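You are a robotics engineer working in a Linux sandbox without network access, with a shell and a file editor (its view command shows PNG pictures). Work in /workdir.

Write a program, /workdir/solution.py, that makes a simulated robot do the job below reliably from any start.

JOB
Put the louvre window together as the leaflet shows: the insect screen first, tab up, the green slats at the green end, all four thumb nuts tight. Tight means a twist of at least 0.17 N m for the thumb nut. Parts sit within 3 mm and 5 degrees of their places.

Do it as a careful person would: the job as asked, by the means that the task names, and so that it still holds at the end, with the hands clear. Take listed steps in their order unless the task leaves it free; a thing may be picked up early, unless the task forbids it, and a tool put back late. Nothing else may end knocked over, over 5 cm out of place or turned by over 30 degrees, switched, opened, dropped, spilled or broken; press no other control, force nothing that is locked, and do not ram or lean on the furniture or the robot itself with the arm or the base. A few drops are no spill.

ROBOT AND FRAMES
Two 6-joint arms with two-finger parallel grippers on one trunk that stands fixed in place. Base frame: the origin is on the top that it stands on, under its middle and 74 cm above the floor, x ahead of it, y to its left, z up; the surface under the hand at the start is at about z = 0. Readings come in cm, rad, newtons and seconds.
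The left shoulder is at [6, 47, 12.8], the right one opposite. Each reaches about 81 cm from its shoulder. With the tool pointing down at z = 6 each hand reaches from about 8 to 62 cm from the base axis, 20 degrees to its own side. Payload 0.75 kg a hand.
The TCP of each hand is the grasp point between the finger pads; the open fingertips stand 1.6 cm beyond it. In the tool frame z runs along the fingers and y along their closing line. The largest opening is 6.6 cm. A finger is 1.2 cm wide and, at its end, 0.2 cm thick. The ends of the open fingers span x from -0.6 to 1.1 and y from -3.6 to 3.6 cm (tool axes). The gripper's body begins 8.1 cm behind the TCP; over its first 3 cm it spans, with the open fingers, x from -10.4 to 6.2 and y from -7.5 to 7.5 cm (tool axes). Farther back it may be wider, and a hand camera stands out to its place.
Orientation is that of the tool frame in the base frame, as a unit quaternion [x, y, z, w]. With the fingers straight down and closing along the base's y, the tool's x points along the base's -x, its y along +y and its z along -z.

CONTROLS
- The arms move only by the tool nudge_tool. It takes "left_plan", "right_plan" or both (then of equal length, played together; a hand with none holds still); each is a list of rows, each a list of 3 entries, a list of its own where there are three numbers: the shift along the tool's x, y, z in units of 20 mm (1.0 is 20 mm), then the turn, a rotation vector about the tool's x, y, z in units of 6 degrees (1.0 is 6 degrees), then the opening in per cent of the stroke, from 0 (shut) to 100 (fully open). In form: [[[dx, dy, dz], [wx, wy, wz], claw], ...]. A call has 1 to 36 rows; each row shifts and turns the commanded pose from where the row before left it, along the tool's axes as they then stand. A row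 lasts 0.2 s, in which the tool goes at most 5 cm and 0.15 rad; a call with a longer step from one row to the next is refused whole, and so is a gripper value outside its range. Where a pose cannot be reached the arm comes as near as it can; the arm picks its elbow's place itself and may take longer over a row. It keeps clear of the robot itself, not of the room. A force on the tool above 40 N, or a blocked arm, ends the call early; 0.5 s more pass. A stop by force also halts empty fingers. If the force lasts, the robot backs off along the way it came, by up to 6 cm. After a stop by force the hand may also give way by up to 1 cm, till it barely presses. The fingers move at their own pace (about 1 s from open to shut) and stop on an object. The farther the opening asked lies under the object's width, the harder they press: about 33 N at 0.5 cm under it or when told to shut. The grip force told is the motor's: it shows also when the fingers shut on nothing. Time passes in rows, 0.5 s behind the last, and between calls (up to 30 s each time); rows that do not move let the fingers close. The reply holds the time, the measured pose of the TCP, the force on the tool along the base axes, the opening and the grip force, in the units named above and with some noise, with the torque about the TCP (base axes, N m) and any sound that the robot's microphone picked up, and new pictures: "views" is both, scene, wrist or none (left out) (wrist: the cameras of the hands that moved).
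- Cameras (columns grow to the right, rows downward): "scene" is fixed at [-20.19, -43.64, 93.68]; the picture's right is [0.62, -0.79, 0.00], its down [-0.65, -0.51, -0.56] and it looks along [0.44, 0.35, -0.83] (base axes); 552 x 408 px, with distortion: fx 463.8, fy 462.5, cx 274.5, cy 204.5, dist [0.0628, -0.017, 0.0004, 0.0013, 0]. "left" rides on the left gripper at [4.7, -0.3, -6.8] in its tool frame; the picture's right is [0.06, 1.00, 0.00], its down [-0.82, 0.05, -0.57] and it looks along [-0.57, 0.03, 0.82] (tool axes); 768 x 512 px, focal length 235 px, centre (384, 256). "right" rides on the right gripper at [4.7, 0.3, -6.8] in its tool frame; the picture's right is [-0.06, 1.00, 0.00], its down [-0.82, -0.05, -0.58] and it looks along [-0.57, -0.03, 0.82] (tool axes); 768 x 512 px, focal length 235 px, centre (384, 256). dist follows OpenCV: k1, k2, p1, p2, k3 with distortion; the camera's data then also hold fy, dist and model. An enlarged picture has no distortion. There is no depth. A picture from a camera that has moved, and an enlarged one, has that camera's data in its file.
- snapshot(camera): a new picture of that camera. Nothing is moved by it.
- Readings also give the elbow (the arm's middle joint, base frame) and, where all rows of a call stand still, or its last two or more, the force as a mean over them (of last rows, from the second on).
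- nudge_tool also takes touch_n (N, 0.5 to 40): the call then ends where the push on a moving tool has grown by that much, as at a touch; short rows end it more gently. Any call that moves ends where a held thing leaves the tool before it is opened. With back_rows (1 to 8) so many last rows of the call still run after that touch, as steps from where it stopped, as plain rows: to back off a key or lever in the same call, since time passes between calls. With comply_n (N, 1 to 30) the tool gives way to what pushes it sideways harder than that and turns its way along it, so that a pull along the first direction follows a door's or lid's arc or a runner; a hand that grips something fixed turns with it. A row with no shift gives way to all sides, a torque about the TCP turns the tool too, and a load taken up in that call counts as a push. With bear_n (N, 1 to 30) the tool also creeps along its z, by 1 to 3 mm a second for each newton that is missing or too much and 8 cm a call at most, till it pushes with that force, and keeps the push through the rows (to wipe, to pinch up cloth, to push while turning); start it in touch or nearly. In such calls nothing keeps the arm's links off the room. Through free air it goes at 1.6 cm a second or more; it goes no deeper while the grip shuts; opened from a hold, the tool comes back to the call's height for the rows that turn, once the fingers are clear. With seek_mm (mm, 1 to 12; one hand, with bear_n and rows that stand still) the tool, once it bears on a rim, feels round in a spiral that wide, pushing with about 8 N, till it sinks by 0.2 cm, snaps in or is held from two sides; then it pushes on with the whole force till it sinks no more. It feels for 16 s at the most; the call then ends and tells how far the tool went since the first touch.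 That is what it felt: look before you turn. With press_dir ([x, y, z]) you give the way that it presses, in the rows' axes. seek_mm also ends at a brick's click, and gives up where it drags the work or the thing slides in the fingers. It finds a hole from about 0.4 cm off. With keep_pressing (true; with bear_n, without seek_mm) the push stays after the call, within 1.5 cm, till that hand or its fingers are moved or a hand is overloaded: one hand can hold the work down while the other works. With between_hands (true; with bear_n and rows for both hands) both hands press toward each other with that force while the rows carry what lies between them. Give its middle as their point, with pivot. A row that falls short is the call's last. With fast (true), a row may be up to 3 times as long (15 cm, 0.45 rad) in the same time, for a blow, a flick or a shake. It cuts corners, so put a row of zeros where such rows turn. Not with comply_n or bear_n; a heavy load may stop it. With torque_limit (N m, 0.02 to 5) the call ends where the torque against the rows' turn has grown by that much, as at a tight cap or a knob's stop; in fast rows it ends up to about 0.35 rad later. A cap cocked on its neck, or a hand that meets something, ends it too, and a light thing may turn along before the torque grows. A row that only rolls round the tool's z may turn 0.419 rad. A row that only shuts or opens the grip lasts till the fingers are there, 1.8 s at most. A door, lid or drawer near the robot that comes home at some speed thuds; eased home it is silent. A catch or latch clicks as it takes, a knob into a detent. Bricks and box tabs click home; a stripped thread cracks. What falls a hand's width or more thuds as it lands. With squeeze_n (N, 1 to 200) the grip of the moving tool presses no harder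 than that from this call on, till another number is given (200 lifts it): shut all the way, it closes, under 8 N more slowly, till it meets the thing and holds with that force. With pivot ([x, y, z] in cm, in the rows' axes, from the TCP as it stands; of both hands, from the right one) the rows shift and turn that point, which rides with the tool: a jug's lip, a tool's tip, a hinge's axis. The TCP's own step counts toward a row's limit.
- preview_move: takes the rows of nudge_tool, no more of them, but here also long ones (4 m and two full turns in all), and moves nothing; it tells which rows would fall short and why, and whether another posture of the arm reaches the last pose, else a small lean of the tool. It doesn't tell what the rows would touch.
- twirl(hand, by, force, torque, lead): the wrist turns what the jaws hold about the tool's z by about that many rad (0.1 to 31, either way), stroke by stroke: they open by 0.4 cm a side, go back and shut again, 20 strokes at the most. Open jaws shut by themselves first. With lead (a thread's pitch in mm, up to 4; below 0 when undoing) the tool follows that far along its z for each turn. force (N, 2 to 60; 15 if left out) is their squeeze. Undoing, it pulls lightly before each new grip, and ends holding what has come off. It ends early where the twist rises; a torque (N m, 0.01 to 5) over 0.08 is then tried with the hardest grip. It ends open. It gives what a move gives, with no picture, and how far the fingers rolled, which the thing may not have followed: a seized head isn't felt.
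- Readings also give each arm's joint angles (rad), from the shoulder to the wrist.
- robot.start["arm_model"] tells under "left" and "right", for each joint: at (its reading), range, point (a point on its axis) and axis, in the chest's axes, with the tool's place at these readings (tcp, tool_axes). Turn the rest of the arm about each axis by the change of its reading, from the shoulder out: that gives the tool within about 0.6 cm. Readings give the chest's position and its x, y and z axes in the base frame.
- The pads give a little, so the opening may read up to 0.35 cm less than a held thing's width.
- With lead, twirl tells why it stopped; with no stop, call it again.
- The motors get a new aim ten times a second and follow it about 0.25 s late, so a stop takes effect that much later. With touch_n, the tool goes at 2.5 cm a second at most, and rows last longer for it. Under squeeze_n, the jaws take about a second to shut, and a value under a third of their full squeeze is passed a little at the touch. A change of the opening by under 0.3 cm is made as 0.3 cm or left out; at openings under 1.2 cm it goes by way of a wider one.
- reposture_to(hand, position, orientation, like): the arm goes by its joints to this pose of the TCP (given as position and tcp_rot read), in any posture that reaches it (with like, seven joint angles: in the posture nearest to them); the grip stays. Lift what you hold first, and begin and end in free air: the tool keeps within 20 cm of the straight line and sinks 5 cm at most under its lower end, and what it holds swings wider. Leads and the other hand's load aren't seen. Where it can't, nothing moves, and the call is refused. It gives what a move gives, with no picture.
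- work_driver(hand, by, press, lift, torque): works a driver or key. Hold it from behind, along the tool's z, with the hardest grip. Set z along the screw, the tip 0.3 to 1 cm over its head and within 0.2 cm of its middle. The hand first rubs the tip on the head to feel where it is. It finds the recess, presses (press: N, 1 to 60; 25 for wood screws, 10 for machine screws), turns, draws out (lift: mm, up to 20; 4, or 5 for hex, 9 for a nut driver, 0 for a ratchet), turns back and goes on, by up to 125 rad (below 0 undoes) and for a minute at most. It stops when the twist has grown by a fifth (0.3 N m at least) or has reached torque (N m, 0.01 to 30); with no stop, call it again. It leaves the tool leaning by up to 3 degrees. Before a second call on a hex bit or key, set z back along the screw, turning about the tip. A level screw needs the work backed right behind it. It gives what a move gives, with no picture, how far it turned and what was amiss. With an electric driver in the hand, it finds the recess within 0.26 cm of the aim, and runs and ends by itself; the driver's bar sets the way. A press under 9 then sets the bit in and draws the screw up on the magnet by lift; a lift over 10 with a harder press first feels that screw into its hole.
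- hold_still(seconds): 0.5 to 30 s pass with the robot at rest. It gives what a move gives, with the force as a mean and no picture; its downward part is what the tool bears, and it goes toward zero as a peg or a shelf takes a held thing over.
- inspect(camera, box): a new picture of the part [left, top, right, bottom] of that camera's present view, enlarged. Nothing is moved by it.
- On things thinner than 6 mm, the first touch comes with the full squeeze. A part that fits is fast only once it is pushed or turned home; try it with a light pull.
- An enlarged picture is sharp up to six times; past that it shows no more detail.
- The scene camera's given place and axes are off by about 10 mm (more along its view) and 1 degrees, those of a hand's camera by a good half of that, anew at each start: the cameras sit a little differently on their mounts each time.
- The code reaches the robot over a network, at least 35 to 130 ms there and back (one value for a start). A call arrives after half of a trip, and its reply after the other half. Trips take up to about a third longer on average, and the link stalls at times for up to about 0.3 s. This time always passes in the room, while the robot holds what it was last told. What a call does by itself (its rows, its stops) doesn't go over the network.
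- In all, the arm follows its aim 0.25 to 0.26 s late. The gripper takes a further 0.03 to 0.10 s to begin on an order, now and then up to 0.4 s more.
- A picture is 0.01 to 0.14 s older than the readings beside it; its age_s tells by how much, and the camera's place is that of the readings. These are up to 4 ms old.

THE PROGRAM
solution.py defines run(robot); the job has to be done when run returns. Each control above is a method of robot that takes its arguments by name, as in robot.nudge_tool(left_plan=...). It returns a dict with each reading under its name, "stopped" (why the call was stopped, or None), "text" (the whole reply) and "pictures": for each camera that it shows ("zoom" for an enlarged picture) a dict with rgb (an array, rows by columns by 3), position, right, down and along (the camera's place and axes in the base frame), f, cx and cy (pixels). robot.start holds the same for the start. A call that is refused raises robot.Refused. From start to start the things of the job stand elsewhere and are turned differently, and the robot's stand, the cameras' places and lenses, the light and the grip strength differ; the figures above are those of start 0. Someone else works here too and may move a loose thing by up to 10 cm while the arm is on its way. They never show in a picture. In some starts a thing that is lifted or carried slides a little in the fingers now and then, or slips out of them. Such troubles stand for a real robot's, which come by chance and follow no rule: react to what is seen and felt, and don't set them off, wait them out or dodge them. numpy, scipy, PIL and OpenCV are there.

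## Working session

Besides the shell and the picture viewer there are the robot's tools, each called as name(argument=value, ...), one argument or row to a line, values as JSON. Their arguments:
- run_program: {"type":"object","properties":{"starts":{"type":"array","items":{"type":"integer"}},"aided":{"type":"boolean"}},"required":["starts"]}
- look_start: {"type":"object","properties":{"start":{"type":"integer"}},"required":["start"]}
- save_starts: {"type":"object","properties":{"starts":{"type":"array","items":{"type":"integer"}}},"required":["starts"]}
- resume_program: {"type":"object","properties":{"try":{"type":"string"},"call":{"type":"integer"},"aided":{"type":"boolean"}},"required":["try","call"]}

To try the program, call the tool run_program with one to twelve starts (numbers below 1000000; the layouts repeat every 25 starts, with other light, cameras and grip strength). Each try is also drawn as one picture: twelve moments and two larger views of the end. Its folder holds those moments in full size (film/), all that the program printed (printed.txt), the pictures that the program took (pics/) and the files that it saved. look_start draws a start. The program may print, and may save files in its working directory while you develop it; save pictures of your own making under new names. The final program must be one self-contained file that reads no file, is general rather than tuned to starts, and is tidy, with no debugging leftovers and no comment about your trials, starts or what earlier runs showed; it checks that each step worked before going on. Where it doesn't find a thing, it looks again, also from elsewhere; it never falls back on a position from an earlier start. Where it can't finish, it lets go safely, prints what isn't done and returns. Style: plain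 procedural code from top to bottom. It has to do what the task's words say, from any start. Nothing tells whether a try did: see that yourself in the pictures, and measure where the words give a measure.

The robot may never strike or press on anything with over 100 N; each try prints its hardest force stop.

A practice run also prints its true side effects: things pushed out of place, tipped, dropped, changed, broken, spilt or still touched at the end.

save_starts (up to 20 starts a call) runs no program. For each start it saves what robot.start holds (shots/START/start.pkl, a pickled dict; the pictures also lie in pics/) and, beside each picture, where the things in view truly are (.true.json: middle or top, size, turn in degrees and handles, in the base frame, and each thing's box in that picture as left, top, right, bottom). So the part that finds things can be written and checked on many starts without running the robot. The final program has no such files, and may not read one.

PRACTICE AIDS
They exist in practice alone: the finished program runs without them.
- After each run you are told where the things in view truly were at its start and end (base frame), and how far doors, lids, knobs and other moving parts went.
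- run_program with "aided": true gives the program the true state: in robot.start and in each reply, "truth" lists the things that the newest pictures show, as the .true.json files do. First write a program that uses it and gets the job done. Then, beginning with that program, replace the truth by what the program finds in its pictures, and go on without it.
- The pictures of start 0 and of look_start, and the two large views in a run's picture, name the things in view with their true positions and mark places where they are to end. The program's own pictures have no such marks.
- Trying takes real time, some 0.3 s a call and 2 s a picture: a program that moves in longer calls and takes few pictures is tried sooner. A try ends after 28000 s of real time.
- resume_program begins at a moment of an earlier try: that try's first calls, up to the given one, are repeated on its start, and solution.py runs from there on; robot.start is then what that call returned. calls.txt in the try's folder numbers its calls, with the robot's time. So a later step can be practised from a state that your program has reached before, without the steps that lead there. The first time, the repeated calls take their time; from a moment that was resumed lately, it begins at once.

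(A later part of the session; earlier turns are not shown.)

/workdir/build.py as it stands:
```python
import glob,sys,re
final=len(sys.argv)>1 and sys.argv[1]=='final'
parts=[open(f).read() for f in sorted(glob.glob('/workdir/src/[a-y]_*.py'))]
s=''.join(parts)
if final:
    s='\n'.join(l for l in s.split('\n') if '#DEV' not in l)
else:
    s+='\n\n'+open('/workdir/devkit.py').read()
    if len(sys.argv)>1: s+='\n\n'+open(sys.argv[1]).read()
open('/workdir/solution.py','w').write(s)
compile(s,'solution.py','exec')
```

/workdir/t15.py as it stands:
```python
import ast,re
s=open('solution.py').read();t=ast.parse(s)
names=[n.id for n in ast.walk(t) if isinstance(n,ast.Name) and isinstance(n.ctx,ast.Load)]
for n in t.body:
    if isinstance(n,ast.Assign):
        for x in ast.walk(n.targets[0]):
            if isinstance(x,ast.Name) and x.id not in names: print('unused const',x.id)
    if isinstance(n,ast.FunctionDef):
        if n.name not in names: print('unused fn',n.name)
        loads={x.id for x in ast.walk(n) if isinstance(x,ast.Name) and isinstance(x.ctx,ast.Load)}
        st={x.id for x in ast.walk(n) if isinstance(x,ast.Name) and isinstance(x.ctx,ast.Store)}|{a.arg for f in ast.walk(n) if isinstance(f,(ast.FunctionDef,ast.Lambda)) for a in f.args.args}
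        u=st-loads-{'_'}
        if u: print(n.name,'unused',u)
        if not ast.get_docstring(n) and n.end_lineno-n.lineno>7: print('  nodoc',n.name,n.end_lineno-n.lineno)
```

View /workdir/v/a.jpg

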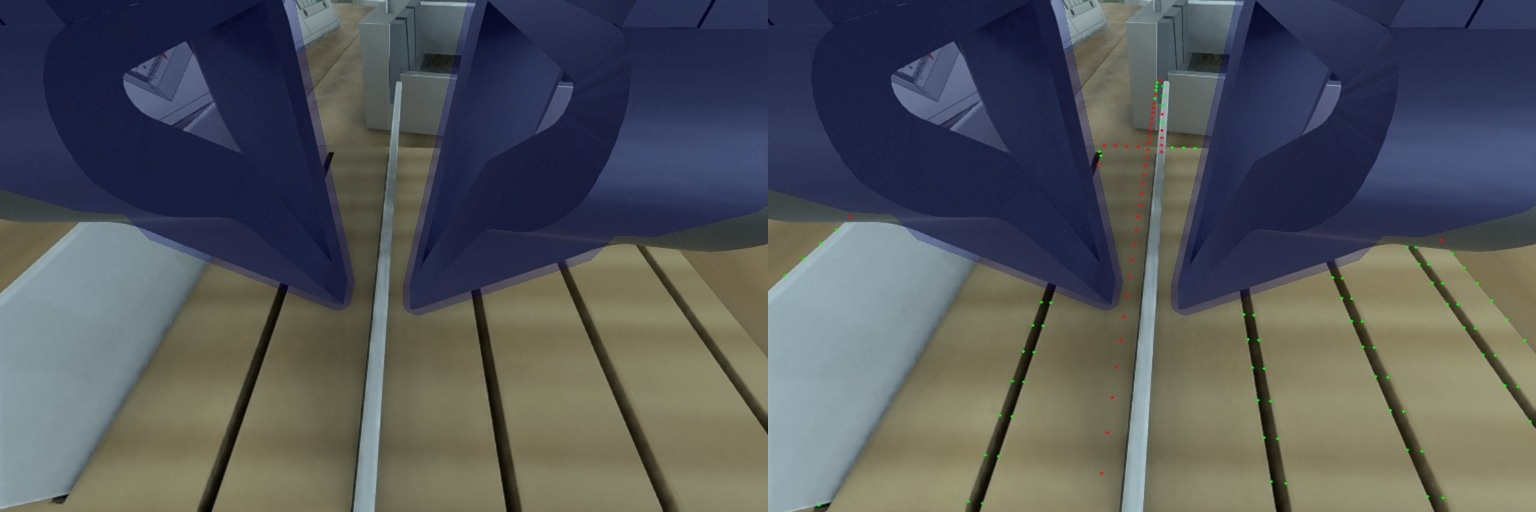

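run_program(
  starts=[264,266,267,268,269,270,274,288,272,285,284,277],
)

```text
start 264: the program ran to its end; ended at 1407 s after 681 calls; force stops 0; side effects: none; picture: runs/071_start264/film.png
truly, at the start (base frame, cm): louvre frame middle [33.2, -3.0, 4.4], turned 99.0 degrees; insect screen middle [35.0, -25.2, 1.0], turned -90.0 degrees; white slat middle [20.5, 21.5, 3.3], turned -90.0 degrees; white slat middle [28.9, 21.5, 3.3], turned -90.0 degrees; white slat middle [33.1, 21.5, 3.3], turned -90.0 degrees; white slat middle [41.5, 21.5, 3.3], turned -90.0 degrees; green slat middle [24.7, 21.5, 3.3], turned -90.0 degrees; green slat middle [37.3, 21.5, 3.3], turned -90.0 degrees; cover strip middle [33.7, -37.4, 1.6], turned -86.0 degrees; cover strip middle [34.1, -43.6, 1.6], turned -86.0 degrees; thumb nut middle [18.5, 36.2, 0.8], turned 100.0 degrees; thumb nut middle [29.1, 38.3, 0.8], turned 3.0 degrees; thumb nut middle [46.3, 29.5, 0.8], turned -85.0 degrees; thumb nut middle [55.1, 32.8, 0.8], turned -174.0 degrees; slat board middle [31.0, 21.5, 0.9], turned -90.0 degrees; leaflet middle [63.1, -17.6, 13.3], turned -87.0 degrees
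truly, at the end (base frame, cm): louvre frame middle [25.8, -4.8, 4.4], turned 178.0 degrees; insect screen middle [25.7, -4.6, 1.5], turned -2.0 degrees; white slat middle [25.7, -6.7, 4.8], turned -2.0 degrees; white slat middle [26.0, -2.8, 4.8], turned -2.0 degrees; white slat middle [26.0, 1.1, 4.8], turned -2.0 degrees; white slat middle [26.1, 5.0, 4.8], turned -2.0 degrees; green slat middle [25.6, -14.5, 4.8], turned -2.0 degrees; green slat middle [25.6, -10.6, 4.8], turned -2.0 degrees; cover strip middle [16.4, -4.4, 7.6], turned -2.0 degrees; cover strip middle [35.3, -5.0, 7.6], turned -2.0 degrees; thumb nut middle [35.0, -15.0, 8.8], turned 20.0 degrees; thumb nut middle [35.6, 5.0, 8.8], turned -99.0 degrees; thumb nut middle [16.0, -14.5, 8.8], turned 166.0 degrees; thumb nut middle [16.6, 5.5, 8.8], turned 80.0 degrees; strip rest middle [33.9, -40.5, 0.6], turned -86.0 degrees; corroded impeller middle [26.0, 48.0, 1.2], turned -70.0 degrees
A thumb nut is tight, at 0.35 N m.
A thumb nut is tight, at 0.45 N m.
A thumb nut is tight, at 0.43 N m.
A thumb nut is tight, at 0.33 N m.
The louvre window is together.
twists ['0.35', '0.45', '0.43', '0.33'] entered 10 gripped 16 started 4 |  390  792.0 NOTE pass at -4 ;  489  992.9 NOTE pass at -4 ;  586 1192.0 NOTE retry the nut is no longer where it was

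start 266: the program ran to its end; ended at 1457 s after 720 calls; force stops 0; side effects: none; picture: runs/071_start266/film.png
truly, at the start (base frame, cm): louvre frame middle [33.2, -3.2, 4.4], turned -91.0 degrees; insect screen middle [38.1, -28.4, 1.0], turned -89.0 degrees; white slat middle [26.7, 20.7, 3.3], turned -89.0 degrees; white slat middle [35.1, 20.8, 3.3], turned -89.0 degrees; white slat middle [39.3, 20.9, 3.3], turned -89.0 degrees; white slat middle [47.7, 21.0, 3.3], turned -89.0 degrees; green slat middle [30.9, 20.8, 3.3], turned -89.0 degrees; green slat middle [43.5, 20.9, 3.3], turned -89.0 degrees; cover strip middle [36.7, -41.9, 1.6], turned -82.0 degrees; cover strip middle [37.5, -48.0, 1.6], turned -82.0 degrees; thumb nut middle [18.6, 38.1, 0.8], turned 83.0 degrees; thumb nut middle [29.1, 33.9, 0.8], turned -79.0 degrees; thumb nut middle [36.0, 40.5, 0.8], turned -105.0 degrees; thumb nut middle [37.1, 35.4, 0.8], turned -59.0 degrees; slat board middle [37.2, 20.9, 0.9], turned -89.0 degrees; leaflet middle [63.5, -19.7, 13.3], turned -93.0 degrees
truly, at the end (base frame, cm): louvre frame middle [24.9, -4.3, 4.4], turned -176.0 degrees; insect screen middle [25.1, -4.3, 1.5], turned -176.0 degrees; white slat middle [25.0, -6.2, 4.8], turned 4.0 degrees; white slat middle [24.8, -2.3, 4.8], turned 4.0 degrees; white slat middle [24.6, 1.6, 4.8], turned 4.0 degrees; white slat middle [24.3, 5.5, 4.8], turned 4.0 degrees; green slat middle [25.6, -14.0, 4.8], turned 4.0 degrees; green slat middle [25.4, -10.1, 4.8], turned 4.0 degrees; cover strip middle [34.4, -3.6, 7.6], turned 4.0 degrees; cover strip middle [15.4, -4.9, 7.6], turned 4.0 degrees; thumb nut middle [14.8, 5.1, 8.8], turned 52.0 degrees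; thumb nut middle [35.1, -13.7, 8.8], turned -108.0 degrees; thumb nut middle [16.1, -14.9, 8.8], turned 153.0 degrees; thumb nut middle [33.8, 6.3, 8.8], turned -123.0 degrees; corroded impeller middle [26.0, 48.0, 1.2], turned -70.0 degrees; strip rest middle [37.1, -45.0, 0.6], turned -82.0 degrees
A thumb nut is tight, at 0.31 N m.
A thumb nut is tight, at 0.31 N m.
A thumb nut is tight, at 0.34 N m.
A thumb nut is tight, at 0.36 N m.
The louvre window is together.
twists ['0.31', '0.31', '0.34', '0.36'] entered 10 gripped 17 started 4 |  107  237.3 NOTE slid slat [-0.12 0.01 -1.31] [-0.00 -0.21 0.08] ;  394  796.0 NOTE retry the nut is no longer where it was ;  418  836.6 NOTE pass at -4 ;  517 1043.3 NOTE pass at -4 ;  625 1262.7 NOTE to the board [17.93 38.10] -8.00 0

start 267: the program ran to its end; ended at 1428 s after 688 calls; force stops 0; side effects: none; picture: runs/071_start267/film.png
truly, at the start (base frame, cm): louvre frame middle [37.8, -3.5, 4.4], turned -90.0 degrees; insect screen middle [34.5, -26.5, 1.0], turned -84.0 degrees; white slat middle [15.4, 19.9, 3.3], turned -88.0 degrees; white slat middle [23.7, 20.3, 3.3], turned -88.0 degrees; white slat middle [27.9, 20.5, 3.3], turned -88.0 degrees; white slat middle [36.3, 20.8, 3.3], turned -88.0 degrees; green slat middle [19.6, 20.1, 3.3], turned -88.0 degrees; green slat middle [32.1, 20.6, 3.3], turned -88.0 degrees; cover strip middle [29.9, -41.3, 1.6], turned -85.0 degrees; cover strip middle [30.4, -47.5, 1.6], turned -85.0 degrees; thumb nut middle [33.4, 40.8, 0.8], turned -74.0 degrees; thumb nut middle [22.9, 37.6, 0.8], turned -100.0 degrees; thumb nut middle [46.0, 30.5, 0.8], turned -74.0 degrees; thumb nut middle [43.7, 23.5, 0.8], turned -82.0 degrees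; slat board middle [25.8, 20.4, 0.9], turned -88.0 degrees; leaflet middle [64.5, -13.4, 13.3], turned -85.0 degrees
truly, at the end (base frame, cm): louvre frame middle [25.8, -6.3, 4.4], turned 178.0 degrees; insect screen middle [25.9, -6.4, 1.5], turned 178.0 degrees; white slat middle [25.7, -8.2, 4.8], turned -2.0 degrees; white slat middle [25.8, -4.3, 4.8], turned -2.0 degrees; white slat middle [26.0, -0.4, 4.8], turned -2.0 degrees; white slat middle [26.1, 3.5, 4.8], turned -2.0 degrees; green slat middle [25.3, -16.0, 4.8], turned -2.0 degrees; green slat middle [25.6, -12.1, 4.8], turned -2.0 degrees; cover strip middle [35.2, -6.7, 7.6], turned -2.0 degrees; cover strip middle [16.3, -5.9, 7.6], turned -2.0 degrees; thumb nut middle [15.8, -15.9, 8.8], turned 179.0 degrees; thumb nut middle [35.7, 3.3, 8.8], turned 178.0 degrees; thumb nut middle [34.8, -16.7, 8.8], turned -165.0 degrees; thumb nut middle [16.7, 4.1, 8.8], turned -166.0 degrees; strip rest middle [30.2, -44.4, 0.6], turned -85.0 degrees; corroded impeller middle [26.0, 48.0, 1.2], turned -70.0 degrees
A thumb nut is tight, at 0.31 N m.
A thumb nut is tight, at 0.42 N m.
A thumb nut is tight, at 0.34 N m.
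A thumb nut is tight, at 0.41 N m.
The louvre window is together.
twists ['0.31', '0.42', '0.34', '0.41'] entered 10 gripped 16 started 5 |   53  122.8 NOTE retry the screen is no longer where it was ;   69  153.9 NOTE located screen (0.87 383) [26.92 -30.04 0.02] [-0.57 0.04 -174.63] ;  418  850.1 NOTE pass at -4 ;  518 1061.5 NOTE pass at -4

start 268: the program ran to its end; ended at 1484 s after 715 calls; force stops 0; side effects: none; picture: runs/071_start268/film.png
truly, at the start (base frame, cm): louvre frame middle [34.8, -3.2, 4.4], turned -90.0 degrees; insect screen middle [38.4, -25.3, 1.0], turned -91.0 degrees; white slat middle [18.5, 20.5, 3.3], turned -91.0 degrees; white slat middle [26.9, 20.4, 3.3], turned -91.0 degrees; white slat middle [31.1, 20.3, 3.3], turned -91.0 degrees; white slat middle [39.5, 20.2, 3.3], turned -91.0 degrees; green slat middle [22.7, 20.4, 3.3], turned -91.0 degrees; green slat middle [35.3, 20.3, 3.3], turned -91.0 degrees; cover strip middle [30.1, -37.5, 1.6], turned -86.0 degrees; cover strip middle [30.5, -43.6, 1.6], turned -86.0 degrees; thumb nut middle [8.9, 29.1, 0.8], turned 0.0 degrees; thumb nut middle [16.6, 35.4, 0.8], turned -79.0 degrees; thumb nut middle [23.8, 38.7, 0.8], turned -84.0 degrees; thumb nut middle [51.6, 27.7, 0.8], turned -75.0 degrees; slat board middle [29.0, 20.4, 0.9], turned -91.0 degrees; leaflet middle [63.9, -16.5, 13.3], turned -95.0 degrees
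truly, at the end (base frame, cm): louvre frame middle [24.2, -5.7, 4.4], turned 178.0 degrees; insect screen middle [24.2, -5.8, 1.5], turned 178.0 degrees; white slat middle [24.1, -7.6, 4.8], turned -2.0 degrees; white slat middle [24.2, -3.7, 4.8], turned -2.0 degrees; white slat middle [24.4, 0.2, 4.8], turned -2.0 degrees; white slat middle [24.5, 4.1, 4.8], turned -2.0 degrees; green slat middle [23.8, -15.4, 4.8], turned -2.0 degrees; green slat middle [24.0, -11.5, 4.8], turned -2.0 degrees; cover strip middle [14.7, -5.3, 7.6], turned -2.0 degrees; cover strip middle [33.7, -6.0, 7.6], turned -2.0 degrees; thumb nut middle [15.1, 4.7, 8.8], turned 18.0 degrees; thumb nut middle [14.3, -15.3, 8.8], turned -151.0 degrees; thumb nut middle [34.0, 4.0, 8.8], turned -169.0 degrees; thumb nut middle [33.3, -16.0, 8.8], turned -171.0 degrees; strip rest middle [30.3, -40.6, 0.6], turned -86.0 degrees; corroded impeller middle [26.0, 48.0, 1.2], turned -70.0 degrees
A thumb nut is tight, at 0.32 N m.
A thumb nut is tight, at 0.38 N m.
A thumb nut is tight, at 0.38 N m.
A thumb nut is tight, at 0.46 N m.
The louvre window is together.
twists ['0.32', '0.38', '0.38', '0.46'] entered 10 gripped 17 started 4 |  385  796.0 NOTE pass at -4 ;  487 1009.8 NOTE pass at -4 ;  598 1238.1 NOTE take again nut False (0.11 0.01) ;  602 1245.4 NOTE retry the nut is no longer where it was ;  626 1289.9 NOTE to the board [5.02 31.91] -8.00 0

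start 269: the program ran to its end; ended at 1391 s after 680 calls; force stops 0; side effects: none; picture: runs/071_start269/film.png
truly, at the start (base frame, cm): louvre frame middle [33.2, -3.4, 4.4], turned -87.0 degrees; insect screen middle [32.3, -26.2, 1.0], turned -88.0 degrees; white slat middle [14.1, 21.1, 3.3], turned -92.0 degrees; white slat middle [22.5, 20.8, 3.3], turned -92.0 degrees; white slat middle [26.7, 20.7, 3.3], turned -92.0 degrees; white slat middle [35.1, 20.5, 3.3], turned -92.0 degrees; green slat middle [18.3, 21.0, 3.3], turned -92.0 degrees; green slat middle [30.9, 20.6, 3.3], turned -92.0 degrees; cover strip middle [35.8, -39.4, 1.6], turned -92.0 degrees; cover strip middle [35.6, -45.6, 1.6], turned -92.0 degrees; thumb nut middle [20.6, 39.1, 0.8], turned 103.0 degrees; thumb nut middle [25.4, 35.1, 0.8], turned -98.0 degrees; thumb nut middle [30.2, 36.8, 0.8], turned -119.0 degrees; thumb nut middle [48.7, 42.2, 0.8], turned -172.0 degrees; leaflet middle [61.3, -11.6, 13.3], turned -88.0 degrees; slat board middle [24.6, 20.8, 0.9], turned -92.0 degrees
truly, at the end (base frame, cm): louvre frame middle [25.0, -5.2, 4.4], turned 178.0 degrees; insect screen middle [25.0, -5.3, 1.5], turned 177.0 degrees; white slat middle [24.9, -7.1, 4.8], turned -2.0 degrees; white slat middle [25.0, -3.2, 4.8], turned -2.0 degrees; white slat middle [25.2, 0.7, 4.8], turned -2.0 degrees; white slat middle [25.3, 4.6, 4.8], turned -2.0 degrees; green slat middle [24.5, -14.9, 4.8], turned -2.0 degrees; green slat middle [24.6, -11.0, 4.8], turned -2.0 degrees; cover strip middle [34.5, -5.5, 7.6], turned -2.0 degrees; cover strip middle [15.5, -4.7, 7.6], turned -2.0 degrees; thumb nut middle [34.0, -15.6, 8.8], turned 13.0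 degrees; thumb nut middle [34.9, 4.4, 8.8], turned 170.0 degrees; thumb nut middle [15.1, -14.8, 8.8], turned 133.0 degrees; thumb nut middle [15.9, 5.2, 8.8], turned 79.0 degrees; corroded impeller middle [26.0, 48.0, 1.2], turned -70.0 degrees; strip rest middle [35.7, -42.5, 0.6], turned -92.0 degrees
A thumb nut is tight, at 0.40 N m.
A thumb nut is tight, at 0.40 N m.
A thumb nut is tight, at 0.45 N m.
A thumb nut is tight, at 0.41 N m.
The louvre window is together.
twists ['0.40', '0.40', '0.45', '0.41'] entered 11 gripped 16 started 4 |  227  466.8 NOTE slid slat [-0.05 0.02 -1.09] [0.22 -0.22 0.09] ;  399  809.4 NOTE pass at -4 ;  501 1016.7 NOTE pass at -4

start 270: the program ran to its end; ended at 1422 s after 724 calls; force stops 0; side effects: none; picture: runs/071_start270/film.png
truly, at the start (base frame, cm): louvre frame middle [33.9, -1.9, 4.4], turned -89.0 degrees; insect screen middle [35.9, -25.0, 1.0], turned 97.0 degrees; white slat middle [23.7, 20.8, 3.3], turned -91.0 degrees; white slat middle [32.1, 20.7, 3.3], turned -91.0 degrees; white slat middle [36.3, 20.7, 3.3], turned -91.0 degrees; white slat middle [44.7, 20.6, 3.3], turned -91.0 degrees; green slat middle [27.9, 20.8, 3.3], turned -91.0 degrees; green slat middle [40.5, 20.7, 3.3], turned -91.0 degrees; cover strip middle [45.0, -39.8, 1.6], turned -94.0 degrees; cover strip middle [44.6, -46.0, 1.6], turned -94.0 degrees; thumb nut middle [15.0, 34.0, 0.8], turned 4.0 degrees; thumb nut middle [27.5, 38.2, 0.8], turned -109.0 degrees; thumb nut middle [36.6, 37.9, 0.8], turned -103.0 degrees; thumb nut middle [42.7, 36.3, 0.8], turned -126.0 degrees; slat board middle [34.2, 20.7, 0.9], turned -91.0 degrees; leaflet middle [66.7, -13.1, 13.3], turned -93.0 degrees
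truly, at the end (base frame, cm): louvre frame middle [25.5, -5.1, 4.4], turned -177.0 degrees; insect screen middle [25.6, -5.2, 1.5], turned 3.0 degrees; white slat middle [25.6, -7.0, 4.8], turned 3.0 degrees; white slat middle [25.3, -3.1, 4.8], turned 3.0 degrees; white slat middle [25.2, 0.8, 4.8], turned 3.0 degrees; white slat middle [25.1, 4.7, 4.8], turned 3.0 degrees; green slat middle [26.0, -14.8, 4.8], turned 3.0 degrees; green slat middle [25.8, -10.9, 4.8], turned 3.0 degrees; cover strip middle [35.0, -4.5, 7.6], turned 3.0 degrees; cover strip middle [16.1, -5.5, 7.6], turned 3.0 degrees; thumb nut middle [15.5, 4.4, 8.8], turned -48.0 degrees; thumb nut middle [34.5, 5.3, 8.8], turned 170.0 degrees; thumb nut middle [16.5, -15.5, 8.8], turned 149.0 degrees; corroded impeller middle [26.0, 48.0, 1.2], turned -70.0 degrees; cover nut middle [27.7, 62.3, 16.7], turned -90.0 degrees; slat board middle [34.1, 20.7, 0.9], turned -91.0 degrees
A thumb nut is tight, at 0.26 N m.
A thumb nut is tight, at 0.31 N m.
A thumb nut is tight, at 0.28 N m.
A thumb nut is tight, at 0.31 N m.
The louvre window is together.
twists ['0.26', '0.31', '0.28', '0.31'] entered 10 gripped 16 started 4 |  415  813.5 NOTE pass at -4 ;  516 1017.0 NOTE pass at -4

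start 274: the program ran to its end; ended at 1460 s after 700 calls; force stops 0; side effects: none; picture: runs/071_start274/film.png
truly, at the start (base frame, cm): louvre frame middle [30.1, -7.9, 4.4], turned -90.0 degrees; insect screen middle [31.7, -32.3, 1.0], turned -86.0 degrees; white slat middle [21.6, 15.1, 3.3], turned -87.0 degrees; white slat middle [30.0, 15.5, 3.3], turned -87.0 degrees; white slat middle [34.2, 15.8, 3.3], turned -87.0 degrees; white slat middle [42.6, 16.2, 3.3], turned -87.0 degrees; green slat middle [25.8, 15.3, 3.3], turned -87.0 degrees; green slat middle [38.4, 16.0, 3.3], turned -87.0 degrees; cover strip middle [36.8, -45.9, 1.6], turned -93.0 degrees; cover strip middle [36.4, -52.1, 1.6], turned -93.0 degrees; thumb nut middle [16.1, 30.3, 0.8], turned -78.0 degrees; thumb nut middle [20.9, 34.1, 0.8], turned -85.0 degrees; thumb nut middle [40.2, 32.8, 0.8], turned -102.0 degrees; thumb nut middle [49.8, 39.0, 0.8], turned -168.0 degrees; slat board middle [32.1, 15.7, 0.9], turned -87.0 degrees; leaflet middle [67.4, -16.7, 13.3], turned -94.0 degrees
truly, at the end (base frame, cm): louvre frame middle [24.6, -9.5, 4.4], turned -171.0 degrees; insect screen middle [24.7, -9.6, 1.5], turned -171.0 degrees; white slat middle [25.0, -11.4, 4.8], turned 9.0 degrees; white slat middle [24.2, -7.5, 4.8], turned 9.0 degrees; white slat middle [23.7, -3.7, 4.8], turned 9.0 degrees; white slat middle [23.1, 0.2, 4.8], turned 9.0 degrees; green slat middle [26.1, -19.1, 4.8], turned 9.0 degrees; green slat middle [25.4, -15.2, 4.8], turned 9.0 degrees; cover strip middle [33.9, -8.1, 7.6], turned 9.0 degrees; cover strip middle [15.2, -10.8, 7.6], turned 9.0 degrees; thumb nut middle [35.5, -18.0, 8.8], turned -114.0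 degrees; thumb nut middle [16.7, -20.8, 8.8], turned -143.0 degrees; thumb nut middle [32.5, 1.8, 8.8], turned -160.0 degrees; thumb nut middle [13.7, -1.0, 8.8], turned 103.0 degrees; cover nut middle [27.7, 57.3, 16.7], turned -90.0 degrees; corroded impeller middle [26.0, 43.0, 1.2], turned -70.0 degrees
A thumb nut is tight, at 0.32 N m.
A thumb nut is tight, at 0.34 N m.
A thumb nut is tight, at 0.32 N m.
A thumb nut is tight, at 0.34 N m.
The louvre window is together.
twists ['0.32', '0.34', '0.32', '0.34'] entered 10 gripped 17 started 5 |  401  831.3 NOTE pass at -4 ;  500 1038.4 NOTE pass at -4 ;  604 1255.0 NOTE pass at -4

start 288: the program ran to its end; ended at 1468 s after 689 calls; force stops 0; side effects: none; picture: runs/071_start288/film.png
truly, at the start (base frame, cm): louvre frame middle [27.4, -7.3, 4.4], turned 102.0 degrees; insect screen middle [35.0, -30.2, 1.0], turned -90.0 degrees; white slat middle [21.4, 19.8, 3.3], turned -94.0 degrees; white slat middle [29.8, 19.3, 3.3], turned -94.0 degrees; white slat middle [34.0, 19.0, 3.3], turned -94.0 degrees; white slat middle [42.4, 18.5, 3.3], turned -94.0 degrees; green slat middle [25.6, 19.6, 3.3], turned -94.0 degrees; green slat middle [38.2, 18.8, 3.3], turned -94.0 degrees; cover strip middle [34.4, -42.3, 1.6], turned -93.0 degrees; cover strip middle [34.1, -48.5, 1.6], turned -93.0 degrees; thumb nut middle [1.5, 21.7, 0.8], turned -9.0 degrees; thumb nut middle [28.6, 33.9, 0.8], turned -55.0 degrees; thumb nut middle [35.3, 34.7, 0.8], turned 136.0 degrees; thumb nut middle [43.3, 38.7, 0.8], turned -33.0 degrees; slat board middle [31.9, 19.2, 0.9], turned -94.0 degrees; leaflet middle [62.8, -25.1, 13.3], turned -98.0 degrees
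truly, at the end (base frame, cm): louvre frame middle [25.5, -6.1, 4.4], turned 174.0 degrees; insect screen middle [25.4, -6.0, 1.5], turned -6.0 degrees; white slat middle [25.2, -8.0, 4.8], turned -6.0 degrees; white slat middle [25.7, -4.1, 4.8], turned -6.0 degrees; white slat middle [26.2, -0.2, 4.8], turned -6.0 degrees; white slat middle [26.6, 3.6, 4.8], turned -6.0 degrees; green slat middle [24.5, -15.7, 4.8], turned -6.0 degrees; green slat middle [24.9, -11.9, 4.8], turned -6.0 degrees; cover strip middle [34.9, -7.1, 7.6], turned -6.0 degrees; cover strip middle [16.0, -5.0, 7.6], turned -6.0 degrees; thumb nut middle [17.1, 4.9, 8.8], turned -32.0 degrees; thumb nut middle [14.9, -15.0, 8.8], turned -146.0 degrees; thumb nut middle [36.0, 2.8, 8.8], turned 49.0 degrees; thumb nut middle [33.8, -17.1, 8.8], turned -134.0 degrees; cover nut middle [27.7, 57.3, 16.7], turned -90.0 degrees; corroded impeller middle [26.0, 43.0, 1.2], turned -70.0 degrees
A thumb nut is tight, at 0.30 N m.
A thumb nut is tight, at 0.32 N m.
A thumb nut is tight, at 0.36 N m.
A thumb nut is tight, at 0.31 N m.
The louvre window is together.
twists ['0.30', '0.32', '0.36', '0.31'] entered 10 gripped 16 started 4 |  396  837.5 NOTE pass at -4 ;  506 1065.1 NOTE pass at -4

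start 272: the program ran to its end; ended at 1365 s after 672 calls; force stops 0; side effects: none; picture: runs/071_start272/film.png
truly, at the start (base frame, cm): louvre frame middle [31.7, -3.4, 4.4], turned 89.0 degrees; insect screen middle [34.4, -28.5, 1.0], turned -91.0 degrees; white slat middle [13.5, 20.7, 3.3], turned -87.0 degrees; white slat middle [21.9, 21.1, 3.3], turned -87.0 degrees; white slat middle [26.1, 21.3, 3.3], turned -87.0 degrees; white slat middle [34.5, 21.7, 3.3], turned -87.0 degrees; green slat middle [17.7, 20.9, 3.3], turned -87.0 degrees; green slat middle [30.3, 21.5, 3.3], turned -87.0 degrees; cover strip middle [38.6, -42.2, 1.6], turned -97.0 degrees; cover strip middle [37.9, -48.4, 1.6], turned -97.0 degrees; thumb nut middle [22.9, 39.3, 0.8], turned -10.0 degrees; thumb nut middle [32.3, 40.9, 0.8], turned -96.0 degrees; thumb nut middle [27.6, 39.3, 0.8], turned -113.0 degrees; thumb nut middle [54.1, 36.4, 0.8], turned -131.0 degrees; slat board middle [24.0, 21.2, 0.9], turned -87.0 degrees; leaflet middle [64.8, -11.4, 13.3], turned -95.0 degrees
truly, at the end (base frame, cm): louvre frame middle [24.5, -3.6, 4.4], turned 175.0 degrees; insect screen middle [24.4, -3.5, 1.5], turned -5.0 degrees; white slat middle [24.2, -5.5, 4.8], turned -5.0 degrees; white slat middle [24.6, -1.6, 4.8], turned -5.0 degrees; white slat middle [25.0, 2.2, 4.8], turned -5.0 degrees; white slat middle [25.4, 6.1, 4.8], turned -5.0 degrees; green slat middle [23.7, -13.3, 4.8], turned -5.0 degrees; green slat middle [24.1, -9.4, 4.8], turned -5.0 degrees; cover strip middle [33.9, -4.4, 7.6], turned -5.0 degrees; cover strip middle [15.0, -2.8, 7.6], turned -5.0 degrees; thumb nut middle [14.2, -12.8, 8.8], turned -111.0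 degrees; thumb nut middle [33.1, -14.4, 8.8], turned 159.0 degrees; thumb nut middle [34.8, 5.5, 8.8], turned 150.0 degrees; thumb nut middle [15.9, 7.2, 8.8], turned 124.0 degrees; corroded impeller middle [26.0, 48.0, 1.2], turned -70.0 degrees; slat board middle [24.0, 21.2, 0.9], turned -87.0 degrees
A thumb nut is tight, at 0.37 N m.
A thumb nut is tight, at 0.43 N m.
A thumb nut is tight, at 0.32 N m.
A thumb nut is tight, at 0.34 N m.
The louvre window is together.
twists ['0.37', '0.43', '0.32', '0.34'] entered 10 gripped 16 started 4 |  386  776.2 NOTE pass at -4 ;  485  974.4 NOTE pass at -4

start 285: the program ran to its end; ended at 1405 s after 668 calls; force stops 0; side effects: none; picture: runs/071_start285/film.png
truly, at the start (base frame, cm): louvre frame middle [31.0, -7.7, 4.4], turned -85.0 degrees; insect screen middle [35.7, -30.5, 1.0], turned -85.0 degrees; white slat middle [21.2, 16.1, 3.3], turned -90.0 degrees; white slat middle [29.6, 16.1, 3.3], turned -90.0 degrees; white slat middle [33.8, 16.1, 3.3], turned -90.0 degrees; white slat middle [42.2, 16.1, 3.3], turned -90.0 degrees; green slat middle [25.4, 16.1, 3.3], turned -90.0 degrees; green slat middle [38.0, 16.1, 3.3], turned -90.0 degrees; cover strip middle [32.6, -46.5, 1.6], turned -88.0 degrees; cover strip middle [32.8, -52.7, 1.6], turned -88.0 degrees; thumb nut middle [5.2, 13.9, 0.8], turned 167.0 degrees; thumb nut middle [30.3, 35.4, 0.8], turned -99.0 degrees; thumb nut middle [24.5, 32.5, 0.8], turned -52.0 degrees; thumb nut middle [52.1, 18.8, 0.8], turned -121.0 degrees; slat board middle [31.7, 16.1, 0.9], turned -90.0 degrees; leaflet middle [64.9, -20.9, 13.3], turned -96.0 degrees
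truly, at the end (base frame, cm): louvre frame middle [24.6, -9.6, 4.4], turned 180.0 degrees; insect screen middle [24.8, -9.6, 1.5], turned 180.0 degrees; white slat middle [24.6, -11.5, 4.8], turned 0.0 degrees; white slat middle [24.7, -7.6, 4.8], turned 0.0 degrees; white slat middle [24.7, -3.7, 4.8], turned 0.0 degrees; white slat middle [24.6, 0.2, 4.8], turned 0.0 degrees; green slat middle [24.5, -19.3, 4.8], turned 0.0 degrees; green slat middle [24.6, -15.4, 4.8], turned 0.0 degrees; cover strip middle [34.2, -9.6, 7.6], turned 0.0 degrees; cover strip middle [15.0, -9.5, 7.6], turned 0.0 degrees; thumb nut middle [15.2, 0.5, 8.8], turned 146.0 degrees; thumb nut middle [34.2, 0.4, 8.8], turned 171.0 degrees; thumb nut middle [15.1, -19.5, 8.8], turned -128.0 degrees; thumb nut middle [34.1, -19.6, 8.8], turned 157.0 degrees; cover nut middle [27.7, 57.3, 16.7], turned -90.0 degrees; corroded impeller middle [26.0, 43.0, 1.2], turned -70.0 degrees
A thumb nut is tight, at 0.38 N m.
A thumb nut is tight, at 0.38 N m.
A thumb nut is tight, at 0.35 N m.
A thumb nut is tight, at 0.35 N m.
The louvre window is together.
twists ['0.38', '0.38', '0.35', '0.35'] entered 10 gripped 16 started 4 |  389  808.4 NOTE pass at -4 ;  494 1032.2 NOTE pass at -4

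start 284: the program ran to its end; ended at 1398 s after 679 calls; force stops 0; side effects: none; picture: runs/071_start284/film.png
truly, at the start (base frame, cm): louvre frame middle [36.6, -3.6, 4.4], turned -93.0 degrees; insect screen middle [38.8, -25.4, 1.0], turned -89.0 degrees; white slat middle [26.3, 21.8, 3.3], turned -95.0 degrees; white slat middle [34.7, 21.1, 3.3], turned -95.0 degrees; white slat middle [38.8, 20.8, 3.3], turned -95.0 degrees; white slat middle [47.2, 20.1, 3.3], turned -95.0 degrees; green slat middle [30.5, 21.5, 3.3], turned -95.0 degrees; green slat middle [43.0, 20.5, 3.3], turned -95.0 degrees; cover strip middle [36.3, -39.8, 1.6], turned -79.0 degrees; cover strip middle [37.5, -45.9, 1.6], turned -79.0 degrees; thumb nut middle [17.4, 26.0, 0.8], turned -122.0 degrees; thumb nut middle [19.9, 32.0, 0.8], turned -101.0 degrees; thumb nut middle [22.7, 38.6, 0.8], turned -128.0 degrees; thumb nut middle [33.9, 38.1, 0.8], turned 160.0 degrees; slat board middle [36.7, 21.0, 0.9], turned -95.0 degrees; corroded impeller middle [26.0, 48.0, 1.2], turned -70.0 degrees
truly, at the end (base frame, cm): louvre frame middle [23.8, -5.5, 4.4], turned 178.0 degrees; insect screen middle [24.0, -5.6, 1.5], turned 179.0 degrees; white slat middle [23.8, -7.4, 4.8], turned -2.0 degrees; white slat middle [23.9, -3.5, 4.8], turned -2.0 degrees; white slat middle [24.0, 0.4, 4.8], turned -2.0 degrees; white slat middle [24.0, 4.3, 4.8], turned -2.0 degrees; green slat middle [23.6, -15.2, 4.8], turned -2.0 degrees; green slat middle [23.7, -11.3, 4.8], turned -2.0 degrees; cover strip middle [33.4, -5.7, 7.6], turned -1.0 degrees; cover strip middle [14.4, -5.2, 7.6], turned -2.0 degrees; thumb nut middle [14.6, 4.7, 8.8], turned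 -171.0 degrees; thumb nut middle [33.1, -15.8, 8.8], turned -163.0 degrees; thumb nut middle [14.1, -15.3, 8.8], turned 145.0 degrees; thumb nut middle [33.6, 4.2, 8.8], turned 67.0 degrees; corroded impeller middle [26.0, 48.0, 1.2], turned -70.0 degrees; strip rest middle [36.9, -42.8, 0.6], turned -79.0 degrees
A thumb nut is tight, at 0.32 N m.
A thumb nut is tight, at 0.33 N m.
A thumb nut is tight, at 0.34 N m.
A thumb nut is tight, at 0.32 N m.
The louvre window is together.
twists ['0.32', '0.33', '0.34', '0.32'] entered 10 gripped 16 started 4 |  396  809.6 NOTE pass at -4 ;  501 1025.2 NOTE pass at -4

start 277: the program ran to its end; ended at 1506 s after 714 calls; force stops 0; side effects: none; picture: runs/071_start277/film.png
truly, at the start (base frame, cm): louvre frame middle [34.0, -1.9, 4.4], turned -88.0 degrees; insect screen middle [26.7, -23.7, 1.0], turned -86.0 degrees; white slat middle [20.5, 21.5, 3.3], turned -90.0 degrees; white slat middle [28.9, 21.5, 3.3], turned -90.0 degrees; white slat middle [33.1, 21.5, 3.3], turned -90.0 degrees; white slat middle [41.5, 21.5, 3.3], turned -90.0 degrees; green slat middle [24.7, 21.5, 3.3], turned -90.0 degrees; green slat middle [37.3, 21.5, 3.3], turned -90.0 degrees; cover strip middle [39.1, -38.9, 1.6], turned -85.0 degrees; cover strip middle [39.6, -45.1, 1.6], turned -85.0 degrees; thumb nut middle [8.6, 23.8, 0.8], turned 42.0 degrees; thumb nut middle [24.5, 37.7, 0.8], turned -95.0 degrees; thumb nut middle [46.5, 32.4, 0.8], turned -130.0 degrees; thumb nut middle [39.1, 41.1, 0.8], turned 157.0 degrees; slat board middle [31.0, 21.5, 0.9], turned -90.0 degrees; leaflet middle [66.7, -12.9, 13.3], turned -91.0 degrees
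truly, at the end (base frame, cm): louvre frame middle [23.7, -2.3, 4.4], turned -176.0 degrees; insect screen middle [23.8, -2.3, 1.5], turned -176.0 degrees; white slat middle [23.8, -4.2, 4.8], turned 4.0 degrees; white slat middle [23.5, -0.3, 4.8], turned 4.0 degrees; white slat middle [23.1, 3.6, 4.8], turned 4.0 degrees; white slat middle [23.0, 7.5, 4.8], turned 4.0 degrees; green slat middle [24.3, -11.9, 4.8], turned 4.0 degrees; green slat middle [24.1, -8.0, 4.8], turned 4.0 degrees; cover strip middle [33.1, -1.5, 7.6], turned 4.0 degrees; cover strip middle [14.3, -2.8, 7.6], turned 4.0 degrees; thumb nut middle [13.4, 7.0, 8.8], turned 27.0 degrees; thumb nut middle [14.9, -12.9, 8.8], turned -171.0 degrees; thumb nut middle [33.9, -11.5, 8.8], turned 150.0 degrees; corroded impeller middle [26.0, 48.0, 1.2], turned -70.0 degrees; slat board middle [30.6, 22.0, 0.9], turned -89.0 degrees; strip rest middle [39.3, -42.0, 0.6], turned -85.0 degrees
A thumb nut is tight, at 0.33 N m.
A thumb nut is tight, at 0.31 N m.
A thumb nut is tight, at 0.32 N m.
A thumb nut is tight, at 0.34 N m.
The louvre window is together.
twists ['0.33', '0.31', '0.32', '0.34'] entered 11 gripped 17 started 4 |  101  227.3 NOTE retry the frame could not be turned ;  423  892.9 NOTE pass at -4 ;  531 1116.5 NOTE pass at -4
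```

```bash
cd /workdir && grep -E "stroke|twist|nut done" runs/071_start270/log.txt | cut -c1-170 | head -60; grep -h "gripper_force" runs/071_start270/replies.txt | grep -o "gripper_force: [0-9.]*" | sort -k2 -n | tail -1; grep -h "gripper_force" runs/071_start269/replies.txt | grep -o "gripper_force: [0-9.]*" | sort -k2 -n | tail -1
```

```text
 322  645.7 stroke [34.12 5.30 10.38] -2.29 2.40 (3.00 -4.90 3.80) (0.20 0.08 0.05)
 330  661.6 stroke [34.02 5.34 10.65] -2.29 2.35 (0.70 -3.90 1.50) (0.00 0.12 0.02)
 335  673.2 stroke [33.95 5.39 10.71] -2.29 2.35 (1.90 -2.40 3.00) (0.17 0.13 0.08)
 340  684.8 stroke [33.95 5.41 10.80] -2.29 2.40 (-2.30 2.00 -5.40) (-0.08 -0.08 -0.01)
 347  699.6 stroke [33.85 5.46 10.68] -2.29 2.42 (-3.20 4.30 -1.20) (-0.10 0.02 0.05)
 352  711.1 stroke [33.83 5.50 10.71] -2.29 2.35 (0.70 -3.00 4.30) (0.13 0.15 0.03)
 359  725.9 stroke [33.94 5.49 10.68] -2.29 2.35 (1.80 -3.90 0.20) (0.08 0.08 0.04)
 366  740.9 stroke [33.90 5.52 10.19] -2.29 2.40 (0.20 1.10 -0.70) (0.04 -0.01 0.03)
 371  752.3 stroke [33.71 5.54 10.26] -1.82 2.35 (1.70 -2.10 3.00) (0.24 0.12 -0.11)
 372  753.6 twist (0.26) [33.74 5.55 10.27] -1.98 2.35
 373  754.7 twist (0.26 0.25) [33.85 5.60 10.26] -2.18 2.38
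 378  760.4 twist (0.26 0.25 0.16) [33.77 5.58 10.31] -0.78 2.42
 379  761.4 twist (0.26 0.25 0.16 0.22) [33.78 5.60 10.31] -0.98 2.35
 384  767.2 twist (0.26 0.25 0.16 0.22 0.23) [33.68 5.63 10.35] 0.42 2.38
 385  768.1 twist (0.26 0.25 0.16 0.22 0.23 0.13) [33.70 5.72 10.33] 0.21 2.33
 390  774.1 twist (0.26 0.25 0.16 0.22 0.23 0.13 0.15) [33.82 5.63 10.42] -1.52 2.35
 391  775.0 twist (0.26 0.25 0.16 0.22 0.23 0.13 0.15 0.22) [33.98 5.72 10.41] -1.73 2.38
 399  783.5 nut done 0.26 [0.06 0.05 0.02]
 447  877.7 stroke [15.77 -15.50 10.28] 2.29 2.33 (0.00 -0.70 5.20) (-0.05 0.00 0.02)
 455  893.3 stroke [15.80 -15.53 10.41] 2.30 2.35 (1.10 -3.70 4.60) (0.10 -0.06 0.05)
 460  904.8 stroke [15.78 -15.50 10.46] 2.29 2.40 (-0.90 0.30 0.40) (-0.04 -0.03 0.00)
 465  916.3 stroke [15.80 -15.52 10.50] 2.29 2.40 (-0.50 1.90 0.90) (0.00 0.07 0.03)
 470  928.0 stroke [15.84 -15.57 10.54] 2.29 2.33 (-0.30 -1.50 0.10) (-0.09 -0.10 0.05)
 477  942.8 stroke [15.85 -15.62 10.36] 2.29 2.35 (0.40 2.40 -0.90) (-0.02 0.02 0.01)
 482  954.3 stroke [15.95 -15.74 10.36] 2.29 2.40 (1.70 -0.50 -0.50) (0.01 -0.08 0.00)
 487  965.9 stroke [15.94 -15.73 10.37] 2.29 2.40 (-1.50 -1.60 0.40) (0.05 0.09 0.00)
 494  979.6 stroke [15.99 -15.73 10.16] 0.89 2.33 (0.60 -0.30 0.50) (-0.13 0.04 -0.19)
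 495  980.9 twist (0.31) [15.98 -15.74 10.16] 1.04 2.35
 499  985.0 nut done 0.31 [0.06 0.02 0.02]
 551 1088.8 stroke [34.91 -14.80 10.51] 2.29 2.35 (-3.50 -4.00 5.90) (0.10 -0.06 0.00)
 557 1101.2 stroke [34.86 -14.74 10.47] 2.29 2.35 (-1.10 0.10 5.90) (-0.10 0.10 0.04)
 562 1112.9 stroke [34.85 -14.76 10.47] 2.30 2.40 (1.30 1.10 -0.20) (0.09 -0.10 0.02)
 567 1124.4 stroke [34.84 -14.80 10.46] 2.28 2.40 (-0.90 -0.60 0.60) (-0.03 -0.07 0.08)
 572 1136.1 stroke [34.78 -14.79 10.45] 2.29 2.35 (-1.20 -0.90 -0.70) (0.19 -0.07 0.04)
 577 1147.8 stroke [34.78 -14.86 10.42] 2.29 2.35 (2.80 0.90 0.00) (-0.07 -0.10 0.01)
 582 1159.4 stroke [34.76 -14.90 10.38] 2.29 2.40 (1.50 1.60 1.60) (-0.16 0.18 0.06)
 587 1170.9 stroke [34.72 -14.92 10.35] 2.29 2.40 (-1.70 -1.90 -1.30) (0.15 -0.14 0.06)
 592 1181.1 stroke [34.61 -14.96 10.37] 0.59 2.35 (0.00 -0.70 0.50) (0.08 -0.10 -0.20)
 593 1182.3 twist (0.27) [34.62 -14.95 10.37] 0.75 2.35
 594 1183.2 twist (0.27 0.19) [34.50 -14.91 10.33] 0.95 2.40
 599 1188.7 twist (0.27 0.19 0.10) [34.63 -15.01 10.37] -0.44 2.38
 600 1189.7 twist (0.27 0.19 0.10 0.28) [34.64 -14.99 10.37] -0.25 2.35
 608 1201.3 twist (0.27 0.19 0.10 0.28 0.18) [34.34 -14.87 10.18] 1.45 2.38
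 609 1202.3 twist (0.27 0.19 0.10 0.28 0.18 0.18) [34.21 -14.70 10.17] 1.65 2.29
 614 1208.1 twist (0.27 0.19 0.10 0.28 0.18 0.18 0.25) [34.58 -15.04 10.20] 0.24 2.35
 615 1209.0 twist (0.27 0.19 0.10 0.28 0.18 0.18 0.25 0.27) [34.53 -15.09 10.20] 0.43 2.38
 623 1218.0 nut done 0.28 [0.09 0.05 -0.03]
 656 1284.2 stroke [14.86 4.28 10.27] -2.29 2.42 (1.30 -2.80 4.00) (0.10 0.00 0.01)
 665 1302.6 stroke [14.85 4.28 10.45] -2.28 2.35 (0.40 -2.30 0.30) (0.05 0.01 0.06)
 670 1314.2 stroke [14.84 4.31 10.52] -2.28 2.38 (0.00 -1.20 0.50) (0.26 0.04 0.06)
 675 1325.8 stroke [14.81 4.36 10.58] -2.29 2.35 (0.70 -1.40 2.00) (0.20 0.04 0.07)
 682 1340.8 stroke [14.78 4.38 10.53] -2.30 2.38 (-0.80 2.50 -0.40) (-0.07 -0.02 0.02)
 689 1355.6 stroke [14.83 4.37 10.31] -2.29 2.40 (-2.40 4.40 1.00) (0.08 0.04 0.04)
 694 1367.1 stroke [14.92 4.37 10.48] -2.29 2.38 (-0.10 -2.50 -0.70) (0.13 0.05 0.02)
 701 1382.0 stroke [14.88 4.38 10.25] -2.29 2.42 (-0.90 2.30 -0.90) (0.17 -0.01 0.03)
 708 1396.2 stroke [14.86 4.42 10.14] -1.15 2.35 (-0.20 1.70 0.70) (0.11 0.04 -0.16)
 709 1397.1 twist (0.28) [14.88 4.42 10.13] -1.31 2.38
 710 1398.0 twist (0.28 0.19) [15.11 4.48 10.13] -1.52 2.42
 715 1403.7 twist (0.28 0.19 0.07) [14.88 4.45 10.11] -0.13 2.40
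 716 1404.7 twist (0.28 0.19 0.07 0.31) [14.88 4.45 10.12] -0.31 2.35
gripper_force: 20.8
gripper_force: 32.8
```

```bash
cd /workdir && cat > t17.py <<'EOF'
import glob,re,numpy as np
rows=[]
for d in sorted(glob.glob('runs/0[5-7]*')):
    try: L=open(d+'/log.txt').read();R=open(d+'/replies.txt').read()
    except: continue
    tw=[float(x) for x in re.findall(r'nut done ([\d.]+)',L)]
    if len(tw)<4: continue
    f=np.array([float(x) for x in re.findall(r'gripper_force: ([\d.]+)',R)])
    fr=[float(l.split()[-1].strip(')')) for l in L.split('\n') if ' stroke ' in l]
    fr=np.array([x for x in fr if -0.05<x<0.12])
    rows.append((np.median(f[f>10]),d,tw,fr.mean(),fr.std(),L.count(' twist ')))
rows.sort()
for r in rows[:14]+rows[-4:]: print('%.1f'%r[0],r[1],r[2],'%.3f %.3f'%r[3:5],r[5])
print(len(rows),np.percentile([r[0] for r in rows],[0,10,25,50,75,90,100]))
EOF
python3 t17.py
```

```text
20.0 runs/065_start115 [0.32, 0.31, 0.32, 0.35] 0.026 0.020 14
20.0 runs/069_start115 [0.32, 0.33, 0.3, 0.33] 0.031 0.025 13
20.0 runs/071_start270 [0.26, 0.31, 0.28, 0.31] 0.033 0.024 21
21.0 runs/071_start274 [0.32, 0.34, 0.32, 0.34] 0.032 0.020 9
21.0 runs/071_start277 [0.33, 0.31, 0.32, 0.34] 0.038 0.020 10
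22.0 runs/056_start58 [0.25, 0.34, 0.3, 0.34] 0.034 0.021 32
22.0 runs/061_start103 [0.32, 0.32, 0.31, 0.31] 0.031 0.019 10
22.0 runs/062_start103 [0.32, 0.31, 0.3, 0.32] 0.033 0.023 9
22.0 runs/065_start42 [0.33, 0.32, 0.36, 0.31] 0.034 0.025 8
23.0 runs/056_start50 [0.36, 0.39, 0.37, 0.37] 0.036 0.025 17
23.0 runs/062_start153 [0.3, 0.34, 0.31, 0.37] 0.033 0.026 10
23.0 runs/065_start47 [0.35, 0.28, 0.3, 0.3] 0.028 0.025 16
23.0 runs/069_start140 [0.37, 0.3, 0.32, 0.31] 0.032 0.021 7
23.0 runs/071_start266 [0.31, 0.31, 0.34, 0.36] 0.031 0.022 14
33.0 runs/071_start268 [0.32, 0.38, 0.38, 0.46] 0.028 0.023 6
33.0 runs/071_start272 [0.37, 0.43, 0.32, 0.34] 0.036 0.022 6
33.0 runs/071_start284 [0.32, 0.33, 0.34, 0.32] 0.027 0.022 7
33.0 runs/071_start285 [0.38, 0.38, 0.35, 0.35] 0.025 0.021 6
89 [20.  22.8 26.  32.  33.  33.  33. ]
```

```bash
cd /workdir && python3 build.py final && python3 t15.py; awk 'length>120' solution.py; grep -n -i "dev\|debug\|start [0-9]\|trial run\|open(" solution.py | head; wc -l solution.py; python3 -m pyflakes solution.py 2>&1 | head; grep -n "#" solution.py | grep -v "# ------" | cut -c1-140; cp solution.py final_v2.py
```

```text
turn_frame unused {'again', 'left'}
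close_up_frame unused {'again'}
fit_nut unused {'again'}
  nodoc run 39
1788 solution.py
python3.13: No module named pyflakes
72:# An edge is sought as a step in one of these colour mixes; ANY takes a step of any colour.
76:FRAME_L, FRAME_W, FRAME_H = 13.3, 11.0, 7.2     # half length, half width, height; +x is the green end
81:GROOVE_END = np.array([11.57, 0, 2.73])         # the bottom of the groove next to the green end
84:MOUTH = (-4.25, -3.3)                           # its lips along the frame, from its bottom
85:SLAT = (8.7, 0.15, 5.6)                         # half length, half thickness, height
86:LYING = pose((0, SLAT[2] / 2, SLAT[1]), turn(EX * 90 * DEG))     # a slat's pose in the axes of one that lies flat
92:SEAT = FRAME_H + STRIP[2]                       # the height of a nut's base when it is screwed down
93:PITCH, TIGHT = 0.1 / (2 * np.pi), 0.17          # the thread's cm a radian; N m
238:# One finger, with y counted outward from its tip's inner face: the edges of its outline, and convex pieces.
247:# The hand as it is opened for a nut: at several heights its extent along x and its half width.
554:TIPS, WRIST, STROKE = 1.6, 20.0, 6.6            # fingertips beyond the TCP, wrist behind it, largest opening
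972:REPEATS = {"frame": GROOVE_PITCH * EX, "rack": SLOT_PITCH * EY, "strip": 2 * EX}      # shifts that look much alike
1337:        slide_frame(right, frame, grip, goal @ flat(0, 0, 0.6 * yaw_of(inv(frame["T"]) @ goal)))    # the frame lags
```

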